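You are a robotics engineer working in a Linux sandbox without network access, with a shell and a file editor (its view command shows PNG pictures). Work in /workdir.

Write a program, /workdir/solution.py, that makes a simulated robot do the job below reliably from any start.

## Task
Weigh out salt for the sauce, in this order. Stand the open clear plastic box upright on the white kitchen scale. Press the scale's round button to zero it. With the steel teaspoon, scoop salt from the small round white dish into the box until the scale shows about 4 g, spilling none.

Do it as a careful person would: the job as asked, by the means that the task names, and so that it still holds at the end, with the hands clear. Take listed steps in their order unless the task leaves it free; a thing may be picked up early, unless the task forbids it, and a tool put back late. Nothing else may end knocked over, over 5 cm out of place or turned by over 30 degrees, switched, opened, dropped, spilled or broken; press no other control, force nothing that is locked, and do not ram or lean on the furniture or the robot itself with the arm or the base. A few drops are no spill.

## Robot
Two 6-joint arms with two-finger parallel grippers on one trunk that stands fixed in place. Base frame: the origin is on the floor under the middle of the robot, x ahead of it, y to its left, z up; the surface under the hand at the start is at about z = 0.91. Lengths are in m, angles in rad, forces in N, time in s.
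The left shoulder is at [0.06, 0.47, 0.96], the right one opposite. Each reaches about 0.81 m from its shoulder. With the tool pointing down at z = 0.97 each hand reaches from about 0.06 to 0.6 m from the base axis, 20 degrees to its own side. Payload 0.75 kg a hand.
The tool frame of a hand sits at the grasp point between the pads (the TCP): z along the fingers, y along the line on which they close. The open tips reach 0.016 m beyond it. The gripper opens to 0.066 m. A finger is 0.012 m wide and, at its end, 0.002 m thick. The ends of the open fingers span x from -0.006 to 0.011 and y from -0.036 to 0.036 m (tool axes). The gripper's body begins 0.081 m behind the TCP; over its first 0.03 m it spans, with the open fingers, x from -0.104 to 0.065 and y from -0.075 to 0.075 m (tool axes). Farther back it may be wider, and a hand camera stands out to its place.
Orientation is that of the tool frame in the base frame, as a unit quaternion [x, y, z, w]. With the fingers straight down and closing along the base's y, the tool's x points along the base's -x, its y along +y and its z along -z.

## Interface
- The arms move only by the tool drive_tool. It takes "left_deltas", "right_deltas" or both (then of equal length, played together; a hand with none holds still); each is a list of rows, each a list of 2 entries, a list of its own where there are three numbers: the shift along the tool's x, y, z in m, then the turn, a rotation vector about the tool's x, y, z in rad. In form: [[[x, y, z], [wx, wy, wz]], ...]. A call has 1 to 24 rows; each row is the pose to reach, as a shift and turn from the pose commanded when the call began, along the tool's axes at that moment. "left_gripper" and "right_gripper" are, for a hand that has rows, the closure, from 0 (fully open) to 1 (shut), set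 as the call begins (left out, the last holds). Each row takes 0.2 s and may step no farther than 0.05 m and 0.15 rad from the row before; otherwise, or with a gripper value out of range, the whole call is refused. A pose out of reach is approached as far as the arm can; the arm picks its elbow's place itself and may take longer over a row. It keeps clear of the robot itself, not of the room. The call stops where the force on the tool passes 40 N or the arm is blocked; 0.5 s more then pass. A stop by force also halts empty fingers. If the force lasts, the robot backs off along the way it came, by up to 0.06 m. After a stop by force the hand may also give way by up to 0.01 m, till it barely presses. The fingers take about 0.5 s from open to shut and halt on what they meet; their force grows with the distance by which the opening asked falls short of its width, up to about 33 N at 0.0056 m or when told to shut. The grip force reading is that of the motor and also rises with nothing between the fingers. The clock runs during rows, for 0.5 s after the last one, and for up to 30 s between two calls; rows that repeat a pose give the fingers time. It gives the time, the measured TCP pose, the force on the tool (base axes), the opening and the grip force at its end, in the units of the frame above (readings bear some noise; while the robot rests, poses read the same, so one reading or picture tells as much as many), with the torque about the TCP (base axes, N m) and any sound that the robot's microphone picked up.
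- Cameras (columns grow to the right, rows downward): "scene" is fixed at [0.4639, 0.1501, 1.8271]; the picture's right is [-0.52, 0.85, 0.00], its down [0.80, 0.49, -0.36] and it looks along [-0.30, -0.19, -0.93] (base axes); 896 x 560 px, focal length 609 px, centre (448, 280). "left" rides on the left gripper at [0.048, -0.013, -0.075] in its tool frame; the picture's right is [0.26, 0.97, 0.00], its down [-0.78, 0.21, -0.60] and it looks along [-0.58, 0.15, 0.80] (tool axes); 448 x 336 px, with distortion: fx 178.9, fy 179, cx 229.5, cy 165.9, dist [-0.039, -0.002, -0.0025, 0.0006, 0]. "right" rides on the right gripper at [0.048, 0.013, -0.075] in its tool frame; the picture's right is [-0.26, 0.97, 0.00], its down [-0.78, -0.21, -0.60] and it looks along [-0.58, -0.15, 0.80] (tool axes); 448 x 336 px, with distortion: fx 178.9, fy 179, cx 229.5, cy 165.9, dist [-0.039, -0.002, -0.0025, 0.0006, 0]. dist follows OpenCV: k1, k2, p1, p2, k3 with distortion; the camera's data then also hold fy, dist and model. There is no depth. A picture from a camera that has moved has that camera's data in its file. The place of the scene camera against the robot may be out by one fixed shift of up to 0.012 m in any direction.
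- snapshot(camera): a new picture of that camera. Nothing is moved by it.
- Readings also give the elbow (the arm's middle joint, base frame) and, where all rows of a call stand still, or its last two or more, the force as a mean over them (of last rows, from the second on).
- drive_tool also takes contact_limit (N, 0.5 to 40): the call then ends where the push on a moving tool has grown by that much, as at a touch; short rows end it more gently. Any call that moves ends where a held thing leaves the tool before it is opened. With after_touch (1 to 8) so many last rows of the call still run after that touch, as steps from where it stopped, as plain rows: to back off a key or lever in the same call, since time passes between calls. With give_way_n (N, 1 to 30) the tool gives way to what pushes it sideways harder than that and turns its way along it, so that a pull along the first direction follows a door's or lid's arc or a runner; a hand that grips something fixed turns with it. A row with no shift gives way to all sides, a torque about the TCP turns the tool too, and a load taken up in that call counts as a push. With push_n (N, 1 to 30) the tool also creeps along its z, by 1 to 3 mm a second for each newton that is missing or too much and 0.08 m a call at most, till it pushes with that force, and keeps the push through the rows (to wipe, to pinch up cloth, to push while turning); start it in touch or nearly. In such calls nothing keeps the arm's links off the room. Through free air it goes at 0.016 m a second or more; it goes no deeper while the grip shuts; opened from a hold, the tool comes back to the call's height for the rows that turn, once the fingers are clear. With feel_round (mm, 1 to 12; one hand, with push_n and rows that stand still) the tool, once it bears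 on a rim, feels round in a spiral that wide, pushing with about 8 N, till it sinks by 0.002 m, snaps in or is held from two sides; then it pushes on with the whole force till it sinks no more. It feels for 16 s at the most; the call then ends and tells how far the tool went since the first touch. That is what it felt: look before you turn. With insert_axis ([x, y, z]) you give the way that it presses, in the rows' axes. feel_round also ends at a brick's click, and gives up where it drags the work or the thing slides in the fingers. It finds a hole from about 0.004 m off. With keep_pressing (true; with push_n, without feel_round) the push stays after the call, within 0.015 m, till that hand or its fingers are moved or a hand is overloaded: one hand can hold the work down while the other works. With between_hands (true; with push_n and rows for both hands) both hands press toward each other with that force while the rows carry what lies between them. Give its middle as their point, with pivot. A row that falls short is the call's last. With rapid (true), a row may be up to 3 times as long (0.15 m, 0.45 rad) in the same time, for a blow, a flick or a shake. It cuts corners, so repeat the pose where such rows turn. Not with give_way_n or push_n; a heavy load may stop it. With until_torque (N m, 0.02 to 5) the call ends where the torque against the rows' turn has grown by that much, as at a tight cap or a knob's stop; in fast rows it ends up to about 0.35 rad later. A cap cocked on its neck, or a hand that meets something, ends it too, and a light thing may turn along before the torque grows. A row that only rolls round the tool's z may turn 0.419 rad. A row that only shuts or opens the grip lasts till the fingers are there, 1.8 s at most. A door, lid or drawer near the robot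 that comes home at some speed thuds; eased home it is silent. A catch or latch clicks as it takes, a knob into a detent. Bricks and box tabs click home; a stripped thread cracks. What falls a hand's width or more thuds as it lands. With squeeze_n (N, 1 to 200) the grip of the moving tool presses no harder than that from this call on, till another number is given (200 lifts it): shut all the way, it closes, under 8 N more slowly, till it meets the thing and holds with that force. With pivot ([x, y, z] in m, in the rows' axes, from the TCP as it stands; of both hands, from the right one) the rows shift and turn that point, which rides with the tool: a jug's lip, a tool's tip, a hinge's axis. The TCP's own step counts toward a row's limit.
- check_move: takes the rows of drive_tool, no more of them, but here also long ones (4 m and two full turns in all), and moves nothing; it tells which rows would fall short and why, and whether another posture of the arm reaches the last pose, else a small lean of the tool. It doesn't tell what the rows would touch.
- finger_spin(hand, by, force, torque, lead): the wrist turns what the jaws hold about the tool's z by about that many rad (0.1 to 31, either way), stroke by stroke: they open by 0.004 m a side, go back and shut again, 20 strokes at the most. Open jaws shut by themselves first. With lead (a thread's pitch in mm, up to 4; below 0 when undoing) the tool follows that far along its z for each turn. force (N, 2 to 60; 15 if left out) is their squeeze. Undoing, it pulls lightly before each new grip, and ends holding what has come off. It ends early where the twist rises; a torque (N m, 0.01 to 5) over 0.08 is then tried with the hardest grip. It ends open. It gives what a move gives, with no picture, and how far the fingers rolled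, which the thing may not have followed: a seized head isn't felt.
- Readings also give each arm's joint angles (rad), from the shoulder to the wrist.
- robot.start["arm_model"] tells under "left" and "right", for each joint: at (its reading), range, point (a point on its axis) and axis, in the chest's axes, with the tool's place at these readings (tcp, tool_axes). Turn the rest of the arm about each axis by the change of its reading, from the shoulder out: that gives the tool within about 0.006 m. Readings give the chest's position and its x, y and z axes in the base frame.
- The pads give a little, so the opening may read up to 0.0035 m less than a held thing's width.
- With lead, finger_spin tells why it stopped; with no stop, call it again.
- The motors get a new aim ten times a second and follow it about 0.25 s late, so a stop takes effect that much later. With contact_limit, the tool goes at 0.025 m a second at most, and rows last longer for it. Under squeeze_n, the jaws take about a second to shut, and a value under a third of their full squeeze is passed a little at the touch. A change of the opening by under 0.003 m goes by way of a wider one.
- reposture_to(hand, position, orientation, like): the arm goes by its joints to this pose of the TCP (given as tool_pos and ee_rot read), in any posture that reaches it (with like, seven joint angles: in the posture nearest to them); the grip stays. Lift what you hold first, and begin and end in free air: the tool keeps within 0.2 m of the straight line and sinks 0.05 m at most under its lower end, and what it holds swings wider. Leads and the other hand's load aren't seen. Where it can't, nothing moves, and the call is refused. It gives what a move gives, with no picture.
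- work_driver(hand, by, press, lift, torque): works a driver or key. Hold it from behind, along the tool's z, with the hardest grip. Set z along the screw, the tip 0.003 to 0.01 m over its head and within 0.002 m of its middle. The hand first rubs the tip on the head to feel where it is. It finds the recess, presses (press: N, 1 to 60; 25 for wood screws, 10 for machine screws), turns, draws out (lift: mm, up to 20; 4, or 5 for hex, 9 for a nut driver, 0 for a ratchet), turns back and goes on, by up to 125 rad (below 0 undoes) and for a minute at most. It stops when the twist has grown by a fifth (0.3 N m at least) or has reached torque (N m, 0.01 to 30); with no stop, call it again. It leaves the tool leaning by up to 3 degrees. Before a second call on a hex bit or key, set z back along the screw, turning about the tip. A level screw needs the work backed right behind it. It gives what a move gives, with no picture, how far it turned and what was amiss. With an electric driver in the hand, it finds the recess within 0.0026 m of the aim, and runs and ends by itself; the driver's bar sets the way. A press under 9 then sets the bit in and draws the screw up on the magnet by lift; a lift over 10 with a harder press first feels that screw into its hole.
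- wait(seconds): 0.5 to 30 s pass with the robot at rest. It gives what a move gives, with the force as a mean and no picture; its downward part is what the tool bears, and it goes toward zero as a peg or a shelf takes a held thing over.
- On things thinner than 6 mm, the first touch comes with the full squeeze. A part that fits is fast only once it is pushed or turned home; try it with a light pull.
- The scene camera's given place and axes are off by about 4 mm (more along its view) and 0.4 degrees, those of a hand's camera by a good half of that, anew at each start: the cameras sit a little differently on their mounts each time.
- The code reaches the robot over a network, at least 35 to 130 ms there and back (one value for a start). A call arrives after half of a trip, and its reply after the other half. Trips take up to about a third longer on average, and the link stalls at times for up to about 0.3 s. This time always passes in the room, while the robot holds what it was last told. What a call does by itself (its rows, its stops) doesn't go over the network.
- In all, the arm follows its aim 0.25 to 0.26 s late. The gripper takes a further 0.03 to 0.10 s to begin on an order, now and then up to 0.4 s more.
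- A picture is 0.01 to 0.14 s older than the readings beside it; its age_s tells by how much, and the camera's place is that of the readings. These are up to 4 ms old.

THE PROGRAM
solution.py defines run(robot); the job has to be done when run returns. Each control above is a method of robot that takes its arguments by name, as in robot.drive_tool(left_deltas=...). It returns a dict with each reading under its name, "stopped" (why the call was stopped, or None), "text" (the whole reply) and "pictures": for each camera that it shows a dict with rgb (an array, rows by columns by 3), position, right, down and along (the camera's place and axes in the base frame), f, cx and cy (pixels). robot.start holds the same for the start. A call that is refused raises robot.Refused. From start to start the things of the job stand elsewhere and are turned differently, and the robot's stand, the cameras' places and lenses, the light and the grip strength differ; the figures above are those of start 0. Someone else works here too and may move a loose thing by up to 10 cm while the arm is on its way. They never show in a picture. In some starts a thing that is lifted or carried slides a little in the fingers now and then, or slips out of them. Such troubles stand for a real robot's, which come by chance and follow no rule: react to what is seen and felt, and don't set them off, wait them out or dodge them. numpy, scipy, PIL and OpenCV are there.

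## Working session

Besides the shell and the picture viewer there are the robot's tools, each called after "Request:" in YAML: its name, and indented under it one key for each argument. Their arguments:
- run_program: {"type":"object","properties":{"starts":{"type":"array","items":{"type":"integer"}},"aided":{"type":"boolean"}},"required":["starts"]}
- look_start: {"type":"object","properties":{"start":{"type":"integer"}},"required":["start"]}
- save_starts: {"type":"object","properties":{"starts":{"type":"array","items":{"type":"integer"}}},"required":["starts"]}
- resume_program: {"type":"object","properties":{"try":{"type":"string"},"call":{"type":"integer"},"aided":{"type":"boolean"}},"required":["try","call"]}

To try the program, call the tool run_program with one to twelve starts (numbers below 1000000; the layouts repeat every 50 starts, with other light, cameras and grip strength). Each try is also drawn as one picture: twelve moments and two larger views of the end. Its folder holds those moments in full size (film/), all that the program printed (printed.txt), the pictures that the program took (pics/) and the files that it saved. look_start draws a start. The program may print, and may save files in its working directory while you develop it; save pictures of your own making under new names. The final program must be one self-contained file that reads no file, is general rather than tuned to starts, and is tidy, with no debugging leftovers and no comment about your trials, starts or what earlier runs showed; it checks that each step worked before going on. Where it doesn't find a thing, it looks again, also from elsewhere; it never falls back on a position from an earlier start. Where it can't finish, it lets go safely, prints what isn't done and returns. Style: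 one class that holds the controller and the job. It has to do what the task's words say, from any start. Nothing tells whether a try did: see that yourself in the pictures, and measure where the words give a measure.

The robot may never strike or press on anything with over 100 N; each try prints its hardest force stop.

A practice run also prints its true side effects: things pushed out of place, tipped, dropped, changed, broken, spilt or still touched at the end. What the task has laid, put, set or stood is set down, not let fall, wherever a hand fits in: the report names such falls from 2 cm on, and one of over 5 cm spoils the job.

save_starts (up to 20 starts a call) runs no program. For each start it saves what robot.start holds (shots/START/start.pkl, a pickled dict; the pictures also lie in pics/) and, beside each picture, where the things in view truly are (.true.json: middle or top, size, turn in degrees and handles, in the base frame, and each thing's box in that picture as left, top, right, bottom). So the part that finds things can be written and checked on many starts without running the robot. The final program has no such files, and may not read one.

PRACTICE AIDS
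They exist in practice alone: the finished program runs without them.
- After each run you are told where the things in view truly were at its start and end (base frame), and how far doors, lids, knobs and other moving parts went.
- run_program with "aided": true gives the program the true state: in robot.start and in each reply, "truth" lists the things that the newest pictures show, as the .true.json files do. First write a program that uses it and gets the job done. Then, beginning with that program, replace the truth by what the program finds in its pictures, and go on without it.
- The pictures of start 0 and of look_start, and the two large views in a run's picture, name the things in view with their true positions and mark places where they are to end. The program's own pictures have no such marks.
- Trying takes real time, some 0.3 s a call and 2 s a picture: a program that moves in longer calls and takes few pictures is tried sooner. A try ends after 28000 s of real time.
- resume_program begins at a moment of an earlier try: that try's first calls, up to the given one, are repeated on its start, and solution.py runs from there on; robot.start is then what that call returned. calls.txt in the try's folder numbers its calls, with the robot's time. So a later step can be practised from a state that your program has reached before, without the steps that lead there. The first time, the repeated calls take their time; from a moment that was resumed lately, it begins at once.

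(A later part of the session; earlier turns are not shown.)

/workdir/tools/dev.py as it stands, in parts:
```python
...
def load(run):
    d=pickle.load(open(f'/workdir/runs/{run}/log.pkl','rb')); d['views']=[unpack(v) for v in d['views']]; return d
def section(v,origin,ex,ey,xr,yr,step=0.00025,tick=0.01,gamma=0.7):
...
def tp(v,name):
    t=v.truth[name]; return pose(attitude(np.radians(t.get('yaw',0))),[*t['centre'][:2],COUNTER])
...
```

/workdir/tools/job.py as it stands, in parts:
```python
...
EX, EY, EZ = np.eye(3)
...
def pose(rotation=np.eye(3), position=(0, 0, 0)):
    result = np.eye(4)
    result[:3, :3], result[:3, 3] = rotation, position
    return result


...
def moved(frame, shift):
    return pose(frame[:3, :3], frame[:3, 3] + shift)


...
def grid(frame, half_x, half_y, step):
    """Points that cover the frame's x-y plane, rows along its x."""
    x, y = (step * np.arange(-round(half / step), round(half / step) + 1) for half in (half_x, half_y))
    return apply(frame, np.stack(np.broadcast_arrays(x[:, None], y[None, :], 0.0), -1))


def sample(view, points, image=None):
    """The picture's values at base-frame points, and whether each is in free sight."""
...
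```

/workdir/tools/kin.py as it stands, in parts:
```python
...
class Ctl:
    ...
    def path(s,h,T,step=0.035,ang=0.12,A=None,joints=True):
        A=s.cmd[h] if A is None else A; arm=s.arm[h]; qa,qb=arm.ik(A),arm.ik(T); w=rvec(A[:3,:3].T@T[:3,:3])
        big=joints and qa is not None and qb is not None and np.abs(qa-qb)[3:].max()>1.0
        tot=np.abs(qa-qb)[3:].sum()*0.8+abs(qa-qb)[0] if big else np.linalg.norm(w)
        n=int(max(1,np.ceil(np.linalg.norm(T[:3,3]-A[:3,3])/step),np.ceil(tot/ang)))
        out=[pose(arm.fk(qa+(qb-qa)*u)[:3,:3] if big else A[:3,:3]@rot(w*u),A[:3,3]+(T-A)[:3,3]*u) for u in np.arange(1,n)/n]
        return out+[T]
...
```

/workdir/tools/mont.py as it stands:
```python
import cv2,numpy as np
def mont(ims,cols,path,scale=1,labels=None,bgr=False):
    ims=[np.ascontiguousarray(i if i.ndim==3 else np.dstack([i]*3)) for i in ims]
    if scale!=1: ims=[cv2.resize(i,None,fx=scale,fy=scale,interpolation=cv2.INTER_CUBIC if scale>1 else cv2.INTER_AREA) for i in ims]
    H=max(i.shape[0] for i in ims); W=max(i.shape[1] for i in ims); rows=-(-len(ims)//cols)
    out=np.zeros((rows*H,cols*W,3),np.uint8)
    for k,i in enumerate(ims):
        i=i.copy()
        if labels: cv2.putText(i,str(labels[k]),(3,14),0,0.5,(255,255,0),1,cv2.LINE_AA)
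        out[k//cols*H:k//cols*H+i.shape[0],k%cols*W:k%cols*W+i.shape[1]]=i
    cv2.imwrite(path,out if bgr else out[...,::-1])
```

Request:
run_program:
  starts: [50,52,53,56,58,62,66,68,70,73,76,79]
  aided: true

```text
start 50: the program ran to its end; ended at 164 s after 58 calls; force stops 0; side effects: none; picture: runs/011_start50/film.png
truly, at the start (base frame, m): food box middle [0.308, -0.23, 0.94], turned 69.0 degrees; kitchen scale pan top [0.418, -0.03, 0.928], turned -90.0 degrees; kitchen scale tare button middle [0.314, -0.085, 0.929], slid to -0.0 (shut 0.0, open 0.002); teaspoon middle [0.357, 0.225, 0.917], turned 169.0 degrees; salt dish middle [0.341, 0.123, 0.933], turned 97.0 degrees; kitchen scale middle [0.4, -0.03, 0.919], turned -90.0 degrees; top sink unit drawer middle [0.475, -0.08, 0.788], slid to 0.0 (shut 0.0, open 0.475); dish brush middle [0.648, -0.13, 0.93], turned -85.0 degrees
truly, at the end (base frame, m): food box middle [0.308, -0.23, 0.94], turned 69.0 degrees; kitchen scale pan top [0.418, -0.03, 0.928], turned -90.0 degrees; kitchen scale tare button middle [0.314, -0.085, 0.929], slid to -0.0 (shut 0.0, open 0.002); teaspoon middle [0.357, 0.225, 0.917], turned 169.0 degrees; salt dish middle [0.341, 0.123, 0.933], turned 97.0 degrees
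truly, parts that move: kitchen scale tare button slides from 0 (shut) to 2 (open) mm: -0 at the start, -0 to -0 on the way, -0 at the end; top sink unit drawer slides from 0 (shut) to 475 (open) mm: 0 at the start, 0 to 0 on the way, 0 at the end; tap lever turns from 0 (shut) to 40 (open) degrees: 0 at the start, 0 to 0 on the way, 0 at the end; tap spout turns from 0 (shut) to 60 (open) degrees: 0 at the start, 0 to 0 on the way, 0 at the end
ck survey 33

start 52: the program ran to its end; ended at 166 s after 59 calls; force stops 0; side effects: none; picture: runs/011_start52/film.png
truly, at the start (base frame, m): food box middle [0.452, -0.254, 0.94], turned -134.0 degrees; kitchen scale pan top [0.418, -0.03, 0.928], turned -90.0 degrees; kitchen scale tare button middle [0.314, -0.085, 0.929], slid to -0.0 (shut 0.0, open 0.002); teaspoon middle [0.379, 0.26, 0.917], turned -148.0 degrees; salt dish middle [0.394, 0.129, 0.933], turned 70.0 degrees; kitchen scale middle [0.4, -0.03, 0.919], turned -90.0 degrees; top sink unit drawer middle [0.475, -0.08, 0.788], slid to 0.0 (shut 0.0, open 0.475)
truly, at the end (base frame, m): food box middle [0.452, -0.254, 0.94], turned -134.0 degrees; kitchen scale pan top [0.418, -0.03, 0.928], turned -90.0 degrees; kitchen scale tare button middle [0.314, -0.085, 0.929], slid to -0.0 (shut 0.0, open 0.002); teaspoon middle [0.379, 0.26, 0.917], turned -148.0 degrees; salt dish middle [0.394, 0.129, 0.933], turned 70.0 degrees
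truly, parts that move: kitchen scale tare button slides from 0 (shut) to 2 (open) mm: -0 at the start, -0 to -0 on the way, -0 at the end; top sink unit drawer slides from 0 (shut) to 475 (open) mm: 0 at the start, 0 to 0 on the way, 0 at the end; tap lever turns from 0 (shut) to 40 (open) degrees: 0 at the start, 0 to 0 on the way, 0 at the end; tap spout turns from 0 (shut) to 60 (open) degrees: 0 at the start, 0 to 0 on the way, 0 at the end
ck survey 33

start 53: the program ran to its end; ended at 147 s after 55 calls; force stops 0; side effects: none; picture: runs/011_start53/film.png
truly, at the start (base frame, m): food box middle [0.57, -0.244, 0.94], turned 130.0 degrees; kitchen scale pan top [0.518, -0.03, 0.928], turned -90.0 degrees; kitchen scale tare button middle [0.414, -0.085, 0.929], slid to -0.0 (shut 0.0, open 0.002); teaspoon middle [0.619, 0.24, 0.917], turned 76.0 degrees; salt dish middle [0.52, 0.12, 0.933], turned 80.0 degrees; kitchen scale middle [0.5, -0.03, 0.919], turned -90.0 degrees
truly, at the end (base frame, m): food box middle [0.508, -0.244, 0.94], turned 130.0 degrees; kitchen scale pan top [0.518, -0.03, 0.928], turned -90.0 degrees; kitchen scale tare button middle [0.414, -0.085, 0.929], slid to -0.0 (shut 0.0, open 0.002); teaspoon middle [0.619, 0.24, 0.917], turned 76.0 degrees; salt dish middle [0.52, 0.12, 0.933], turned 80.0 degrees
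truly, parts that move: kitchen scale tare button slides from 0 (shut) to 2 (open) mm: -0 at the start, -0 to -0 on the way, -0 at the end; top sink unit drawer slides from 0 (shut) to 475 (open) mm: 0 at the start, 0 to 0 on the way, 0 at the end; tap lever turns from 0 (shut) to 40 (open) degrees: 0 at the start, 0 to 0 on the way, 0 at the end; tap spout turns from 0 (shut) to 60 (open) degrees: 0 at the start, 0 to 0 on the way, 0 at the end
ck survey 33

start 56: the program ran to its end; ended at 173 s after 60 calls; force stops 0; side effects: none; picture: runs/011_start56/film.png
truly, at the start (base frame, m): food box middle [0.453, -0.277, 0.94], turned -31.0 degrees; kitchen scale pan top [0.418, -0.03, 0.928], turned -90.0 degrees; kitchen scale tare button middle [0.314, -0.085, 0.929], slid to -0.0 (shut 0.0, open 0.002); teaspoon middle [0.291, 0.149, 0.917], turned 110.0 degrees; salt dish middle [0.387, 0.142, 0.933], turned 88.0 degrees; kitchen scale middle [0.4, -0.03, 0.919], turned -90.0 degrees; top sink unit drawer middle [0.475, -0.08, 0.788], slid to 0.0 (shut 0.0, open 0.475)
truly, at the end (base frame, m): food box middle [0.453, -0.277, 0.94], turned -31.0 degrees; kitchen scale pan top [0.418, -0.03, 0.928], turned -90.0 degrees; kitchen scale tare button middle [0.314, -0.085, 0.929], slid to -0.0 (shut 0.0, open 0.002); teaspoon middle [0.291, 0.149, 0.917], turned 110.0 degrees; salt dish middle [0.387, 0.142, 0.933], turned 88.0 degrees
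truly, parts that move: kitchen scale tare button slides from 0 (shut) to 2 (open) mm: -0 at the start, -0 to -0 on the way, -0 at the end; top sink unit drawer slides from 0 (shut) to 475 (open) mm: 0 at the start, 0 to 0 on the way, 0 at the end; tap lever turns from 0 (shut) to 40 (open) degrees: 0 at the start, 0 to 0 on the way, 0 at the end; tap spout turns from 0 (shut) to 60 (open) degrees: 0 at the start, 0 to 0 on the way, 0 at the end
ck survey 33

start 58: the program ran to its end; ended at 158 s after 58 calls; force stops 0; side effects: none; picture: runs/011_start58/film.png
truly, at the start (base frame, m): food box middle [0.484, -0.222, 0.94], turned 178.0 degrees; kitchen scale pan top [0.468, -0.03, 0.928], turned -90.0 degrees; kitchen scale tare button middle [0.364, -0.085, 0.929], slid to -0.0 (shut 0.0, open 0.002); teaspoon middle [0.55, 0.167, 0.917], turned 114.0 degrees; salt dish middle [0.366, 0.192, 0.933], turned 92.0 degrees; kitchen scale middle [0.45, -0.03, 0.919], turned -90.0 degrees; top sink unit drawer middle [0.525, -0.08, 0.788], slid to 0.0 (shut 0.0, open 0.475)
truly, at the end (base frame, m): food box middle [0.484, -0.222, 0.94], turned 178.0 degrees; kitchen scale pan top [0.468, -0.03, 0.928], turned -90.0 degrees; kitchen scale tare button middle [0.364, -0.085, 0.929], slid to -0.0 (shut 0.0, open 0.002); teaspoon middle [0.55, 0.167, 0.917], turned 114.0 degrees; salt dish middle [0.366, 0.192, 0.933], turned 92.0 degrees
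truly, parts that move: kitchen scale tare button slides from 0 (shut) to 2 (open) mm: -0 at the start, -0 to -0 on the way, -0 at the end; top sink unit drawer slides from 0 (shut) to 475 (open) mm: 0 at the start, 0 to 0 on the way, 0 at the end; second sink unit drawer slides from 0 (shut) to 475 (open) mm: 0 at the start, 0 to 0 on the way, 0 at the end; tap lever turns from 0 (shut) to 40 (open) degrees: 0 at the start, 0 to 0 on the way, 0 at the end
ck survey 33

start 62: the program ran to its end; ended at 174 s after 61 calls; force stops 0; side effects: none; picture: runs/011_start62/film.png
truly, at the start (base frame, m): food box middle [0.396, -0.24, 0.94], turned 81.0 degrees; kitchen scale pan top [0.418, -0.03, 0.928], turned -90.0 degrees; kitchen scale tare button middle [0.314, -0.085, 0.929], slid to -0.0 (shut 0.0, open 0.002); teaspoon middle [0.386, 0.245, 0.917], turned -32.0 degrees; salt dish middle [0.464, 0.126, 0.933], turned 80.0 degrees; kitchen scale middle [0.4, -0.03, 0.919], turned -90.0 degrees; top sink unit drawer middle [0.475, -0.08, 0.788], slid to 0.0 (shut 0.0, open 0.475)
truly, at the end (base frame, m): food box middle [0.396, -0.24, 0.94], turned 81.0 degrees; kitchen scale pan top [0.418, -0.03, 0.928], turned -90.0 degrees; kitchen scale tare button middle [0.314, -0.085, 0.929], slid to -0.0 (shut 0.0, open 0.002); teaspoon middle [0.386, 0.245, 0.917], turned -32.0 degrees; salt dish middle [0.464, 0.126, 0.933], turned 80.0 degrees
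truly, parts that move: kitchen scale tare button slides from 0 (shut) to 2 (open) mm: -0 at the start, -0 to -0 on the way, -0 at the end; top sink unit drawer slides from 0 (shut) to 475 (open) mm: 0 at the start, 0 to 0 on the way, 0 at the end; tap lever turns from 0 (shut) to 40 (open) degrees: 0 at the start, 0 to 0 on the way, 0 at the end; tap spout turns from 0 (shut) to 60 (open) degrees: 0 at the start, 0 to 0 on the way, 0 at the end
ck survey 33

start 66: the program ran to its end; ended at 163 s after 59 calls; force stops 0; side effects: none; picture: runs/011_start66/film.png
truly, at the start (base frame, m): food box middle [0.437, -0.243, 0.94], turned 158.0 degrees; kitchen scale pan top [0.418, 0.02, 0.928], turned -90.0 degrees; kitchen scale tare button middle [0.314, -0.035, 0.929], slid to -0.0 (shut 0.0, open 0.002); teaspoon middle [0.442, 0.299, 0.917], turned -180.0 degrees; salt dish middle [0.479, 0.213, 0.933], turned -68.0 degrees; kitchen scale middle [0.4, 0.02, 0.919], turned -90.0 degrees; top sink unit drawer middle [0.475, -0.03, 0.788], slid to 0.0 (shut 0.0, open 0.475); dish brush middle [0.648, -0.08, 0.93], turned -85.0 degrees
truly, at the end (base frame, m): food box middle [0.437, -0.243, 0.94], turned 158.0 degrees; kitchen scale pan top [0.418, 0.02, 0.928], turned -90.0 degrees; kitchen scale tare button middle [0.314, -0.035, 0.929], slid to -0.0 (shut 0.0, open 0.002); teaspoon middle [0.442, 0.299, 0.917], turned -180.0 degrees; salt dish middle [0.479, 0.213, 0.933], turned -68.0 degrees
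truly, parts that move: kitchen scale tare button slides from 0 (shut) to 2 (open) mm: -0 at the start, -0 to -0 on the way, -0 at the end; top sink unit drawer slides from 0 (shut) to 475 (open) mm: 0 at the start, 0 to 0 on the way, 0 at the end; tap lever turns from 0 (shut) to 40 (open) degrees: 0 at the start, 0 to 0 on the way, 0 at the end; tap spout turns from 0 (shut) to 60 (open) degrees: 0 at the start, 0 to 0 on the way, 0 at the end
ck survey 33

start 68: the program ran to its end; ended at 147 s after 56 calls; force stops 0; side effects: none; picture: runs/011_start68/film.png
truly, at the start (base frame, m): food box middle [0.58, -0.207, 0.94], turned -173.0 degrees; kitchen scale pan top [0.518, -0.03, 0.928], turned -90.0 degrees; kitchen scale tare button middle [0.414, -0.085, 0.929], slid to -0.0 (shut 0.0, open 0.002); teaspoon middle [0.399, 0.243, 0.917], turned 165.0 degrees; salt dish middle [0.568, 0.133, 0.933], turned 139.0 degrees; kitchen scale middle [0.5, -0.03, 0.919], turned -90.0 degrees
truly, at the end (base frame, m): food box middle [0.58, -0.207, 0.94], turned -173.0 degrees; kitchen scale pan top [0.518, -0.03, 0.928], turned -90.0 degrees; kitchen scale tare button middle [0.414, -0.085, 0.929], slid to -0.0 (shut 0.0, open 0.002); teaspoon middle [0.399, 0.243, 0.917], turned 165.0 degrees; salt dish middle [0.568, 0.133, 0.933], turned 139.0 degrees
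truly, parts that move: kitchen scale tare button slides from 0 (shut) to 2 (open) mm: -0 at the start, -0 to -0 on the way, -0 at the end; top sink unit drawer slides from 0 (shut) to 475 (open) mm: 0 at the start, 0 to 0 on the way, 0 at the end; second sink unit drawer slides from 0 (shut) to 475 (open) mm: 0 at the start, 0 to 0 on the way, 0 at the end; tap lever turns from 0 (shut) to 40 (open) degrees: 0 at the start, 0 to 0 on the way, 0 at the end
ck survey 33

start 70: the program ran to its end; ended at 167 s after 59 calls; force stops 0; side effects: none; picture: runs/011_start70/film.png
truly, at the start (base frame, m): food box middle [0.462, -0.143, 0.94], turned -169.0 degrees; kitchen scale pan top [0.418, 0.02, 0.928], turned -90.0 degrees; kitchen scale tare button middle [0.314, -0.035, 0.929], slid to -0.0 (shut 0.0, open 0.002); teaspoon middle [0.324, 0.287, 0.917], turned -31.0 degrees; salt dish middle [0.494, 0.197, 0.933], turned -116.0 degrees; kitchen scale middle [0.4, 0.02, 0.919], turned -90.0 degrees; top sink unit drawer middle [0.475, -0.03, 0.788], slid to 0.0 (shut 0.0, open 0.475); dish brush middle [0.648, -0.08, 0.93], turned -85.0 degrees; lid middle [0.7, 0.2, 0.919], turned -90.0 degrees
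truly, at the end (base frame, m): food box middle [0.462, -0.143, 0.94], turned -169.0 degrees; kitchen scale pan top [0.418, 0.02, 0.928], turned -90.0 degrees; kitchen scale tare button middle [0.314, -0.035, 0.929], slid to -0.0 (shut 0.0, open 0.002); teaspoon middle [0.324, 0.287, 0.917], turned -31.0 degrees; salt dish middle [0.494, 0.197, 0.933], turned -116.0 degrees
truly, parts that move: kitchen scale tare button slides from 0 (shut) to 2 (open) mm: -0 at the start, -0 to -0 on the way, -0 at the end; top sink unit drawer slides from 0 (shut) to 475 (open) mm: 0 at the start, 0 to 0 on the way, 0 at the end; tap lever turns from 0 (shut) to 40 (open) degrees: 0 at the start, 0 to 0 on the way, 0 at the end
ck survey 33

start 73: the program ran to its end; ended at 176 s after 60 calls; force stops 0; side effects: none; picture: runs/011_start73/film.png
truly, at the start (base frame, m): food box middle [0.468, -0.281, 0.94], turned 5.0 degrees; kitchen scale pan top [0.418, -0.03, 0.928], turned -90.0 degrees; kitchen scale tare button middle [0.314, -0.085, 0.929], slid to -0.0 (shut 0.0, open 0.002); teaspoon middle [0.443, 0.235, 0.917], turned -20.0 degrees; salt dish middle [0.323, 0.12, 0.933], turned 176.0 degrees; kitchen scale middle [0.4, -0.03, 0.919], turned -90.0 degrees; top sink unit drawer middle [0.475, -0.08, 0.788], slid to 0.0 (shut 0.0, open 0.475); dish brush middle [0.648, -0.13, 0.93], turned -85.0 degrees
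truly, at the end (base frame, m): food box middle [0.468, -0.281, 0.94], turned 5.0 degrees; kitchen scale pan top [0.418, -0.03, 0.928], turned -90.0 degrees; kitchen scale tare button middle [0.314, -0.085, 0.929], slid to -0.0 (shut 0.0, open 0.002); teaspoon middle [0.443, 0.235, 0.917], turned -20.0 degrees; salt dish middle [0.323, 0.12, 0.933], turned 176.0 degrees
truly, parts that move: kitchen scale tare button slides from 0 (shut) to 2 (open) mm: -0 at the start, -0 to -0 on the way, -0 at the end; top sink unit drawer slides from 0 (shut) to 475 (open) mm: 0 at the start, 0 to 0 on the way, 0 at the end; tap lever turns from 0 (shut) to 40 (open) degrees: 0 at the start, 0 to 0 on the way, 0 at the end; tap spout turns from 0 (shut) to 60 (open) degrees: 0 at the start, 0 to 0 on the way, 0 at the end
ck survey 33

start 76: the program ran to its end; ended at 161 s after 59 calls; force stops 0; side effects: none; picture: runs/011_start76/film.png
truly, at the start (base frame, m): food box middle [0.501, -0.243, 0.94], turned -160.0 degrees; kitchen scale pan top [0.468, 0.02, 0.928], turned -90.0 degrees; kitchen scale tare button middle [0.364, -0.035, 0.929], slid to -0.0 (shut 0.0, open 0.002); teaspoon middle [0.495, 0.298, 0.917], turned 37.0 degrees; salt dish middle [0.319, 0.197, 0.933], turned -81.0 degrees; kitchen scale middle [0.45, 0.02, 0.919], turned -90.0 degrees; top sink unit drawer middle [0.525, -0.03, 0.788], slid to 0.0 (shut 0.0, open 0.475)
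truly, at the end (base frame, m): food box middle [0.501, -0.243, 0.94], turned -160.0 degrees; kitchen scale pan top [0.468, 0.02, 0.928], turned -90.0 degrees; kitchen scale tare button middle [0.364, -0.035, 0.929], slid to -0.0 (shut 0.0, open 0.002); teaspoon middle [0.495, 0.298, 0.917], turned 37.0 degrees; salt dish middle [0.319, 0.197, 0.933], turned -81.0 degrees
truly, parts that move: kitchen scale tare button slides from 0 (shut) to 2 (open) mm: -0 at the start, -0 to -0 on the way, -0 at the end; top sink unit drawer slides from 0 (shut) to 475 (open) mm: 0 at the start, 0 to 0 on the way, 0 at the end; tap lever turns from 0 (shut) to 40 (open) degrees: 0 at the start, 0 to 0 on the way, 0 at the end; tap spout turns from 0 (shut) to 60 (open) degrees: 0 at the start, 0 to 0 on the way, 0 at the end
ck survey 33

start 79: the program ran to its end; ended at 165 s after 59 calls; force stops 0; side effects: none; picture: runs/011_start79/film.png
truly, at the start (base frame, m): food box middle [0.406, -0.276, 0.94], turned 133.0 degrees; kitchen scale pan top [0.518, -0.03, 0.928], turned -90.0 degrees; kitchen scale tare button middle [0.414, -0.085, 0.929], slid to -0.0 (shut 0.0, open 0.002); teaspoon middle [0.528, 0.252, 0.917], turned -174.0 degrees; salt dish middle [0.42, 0.156, 0.933], turned -35.0 degrees; kitchen scale middle [0.5, -0.03, 0.919], turned -90.0 degrees; top sink unit drawer middle [0.575, -0.08, 0.788], slid to 0.0 (shut 0.0, open 0.475)
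truly, at the end (base frame, m): food box middle [0.406, -0.276, 0.94], turned 133.0 degrees; kitchen scale pan top [0.518, -0.03, 0.928], turned -90.0 degrees; kitchen scale tare button middle [0.414, -0.085, 0.929], slid to -0.0 (shut 0.0, open 0.002); teaspoon middle [0.528, 0.252, 0.917], turned -174.0 degrees; salt dish middle [0.42, 0.156, 0.933], turned -35.0 degrees
truly, parts that move: kitchen scale tare button slides from 0 (shut) to 2 (open) mm: -0 at the start, -0 to -0 on the way, -0 at the end; top sink unit drawer slides from 0 (shut) to 475 (open) mm: 0 at the start, 0 to 0 on the way, 0 at the end; tap lever turns from 0 (shut) to 40 (open) degrees: 0 at the start, 0 to 0 on the way, 0 at the end; tap spout turns from 0 (shut) to 60 (open) degrees: 0 at the start, 0 to 0 on the way, 0 at the end
ck survey 33
```

```bash
cd /workdir && cat > tmp/z.py <<'E'
import sys,glob; sys.path.insert(0,'/workdir/tools')
from dev import *
from mont import *
ims=[];lab=[]
for run in sorted(glob.glob('runs/011_*')):
    d=load(run[5:]); v=d['views'][0]
    im=section(v,[0,0,.92],-EY,EX,(-.42,.42),(.15,.80),step=.002,tick=0,gamma=.8); ims.append(im); lab.append(run[9:])
mont(ims,4,'/workdir/tmp/a.png',1,labels=lab)
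E
python3 tmp/z.py
```

```text
(no output)
```

View /workdir/tmp/a.png

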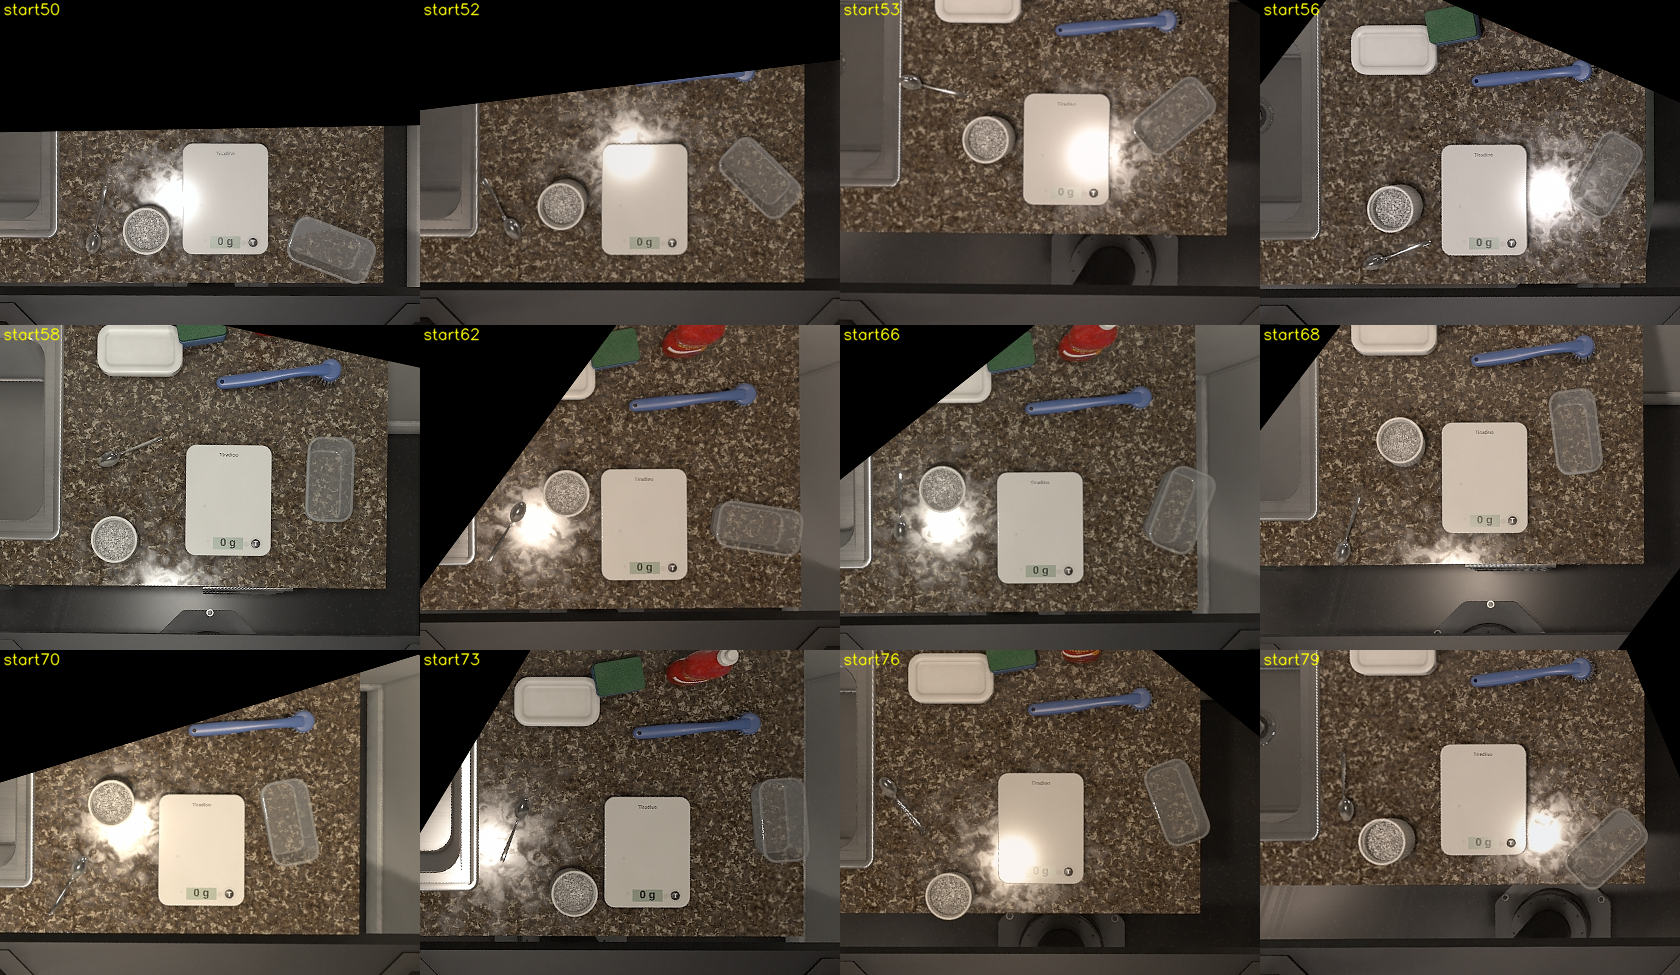

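```bash
cd /workdir && cat > tmp/z.py <<'E'
import sys,glob; sys.path.insert(0,'/workdir/tools')
from dev import *
from mont import *
name,z,half=dict(spoon=('teaspoon',.007,.1),box=('food box',.061,.1))[sys.argv[1]]
def feats(v):
    l=np.log(v.rgb+8); return np.dstack([l.mean(2),l[...,2]-l[...,0]])
ims=[];lab=[]
for run in sorted(glob.glob('runs/011_*')):
    d=load(run[5:]); V=d['views']; F=tp(V[0],name) if name in V[0].truth else tp(V[12],name)
    P=grid(moved(F,EZ*z),half,half*.6,.001)
    C=grid(pose(position=[.45,0,.91]),.15,.3,.01)
    def fuse(U):
        S=0;W=1e-6
        for v in U:
            f=feats(v); c,s=sample(v,C,f); f=f-np.median(c[s],0).astype(np.float32)
            a,s=sample(v,P,f); r=P-v.frame[:3,3]; w=s*(v.lens[0,0]**2*-r[...,2]/norm(r,axis=-1)**3)*np.clip((250-sample(v,P)[0].max(2))/40,0.02,1)
            S=S+a*w[...,None]; W=W+w
        return S/W[...,None]
    row=[]
    for U in (V[:1],V[:13],[v for v in V if v.tag==sys.argv[1] and v.camera!='scene']):
        m=fuse(U); row+= [m[...,0]*110+100,m[...,1]*500+70]
    ims.append(np.dstack([np.hstack(row).clip(0,255).astype(np.uint8)]*3)); lab.append(run[9:])
mont(ims,2,'/workdir/tmp/a.png',1,labels=lab)
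E
python3 tmp/z.py spoon; cp tmp/a.png tmp/b.png; python3 tmp/z.py box
```

```text
(no output)
```

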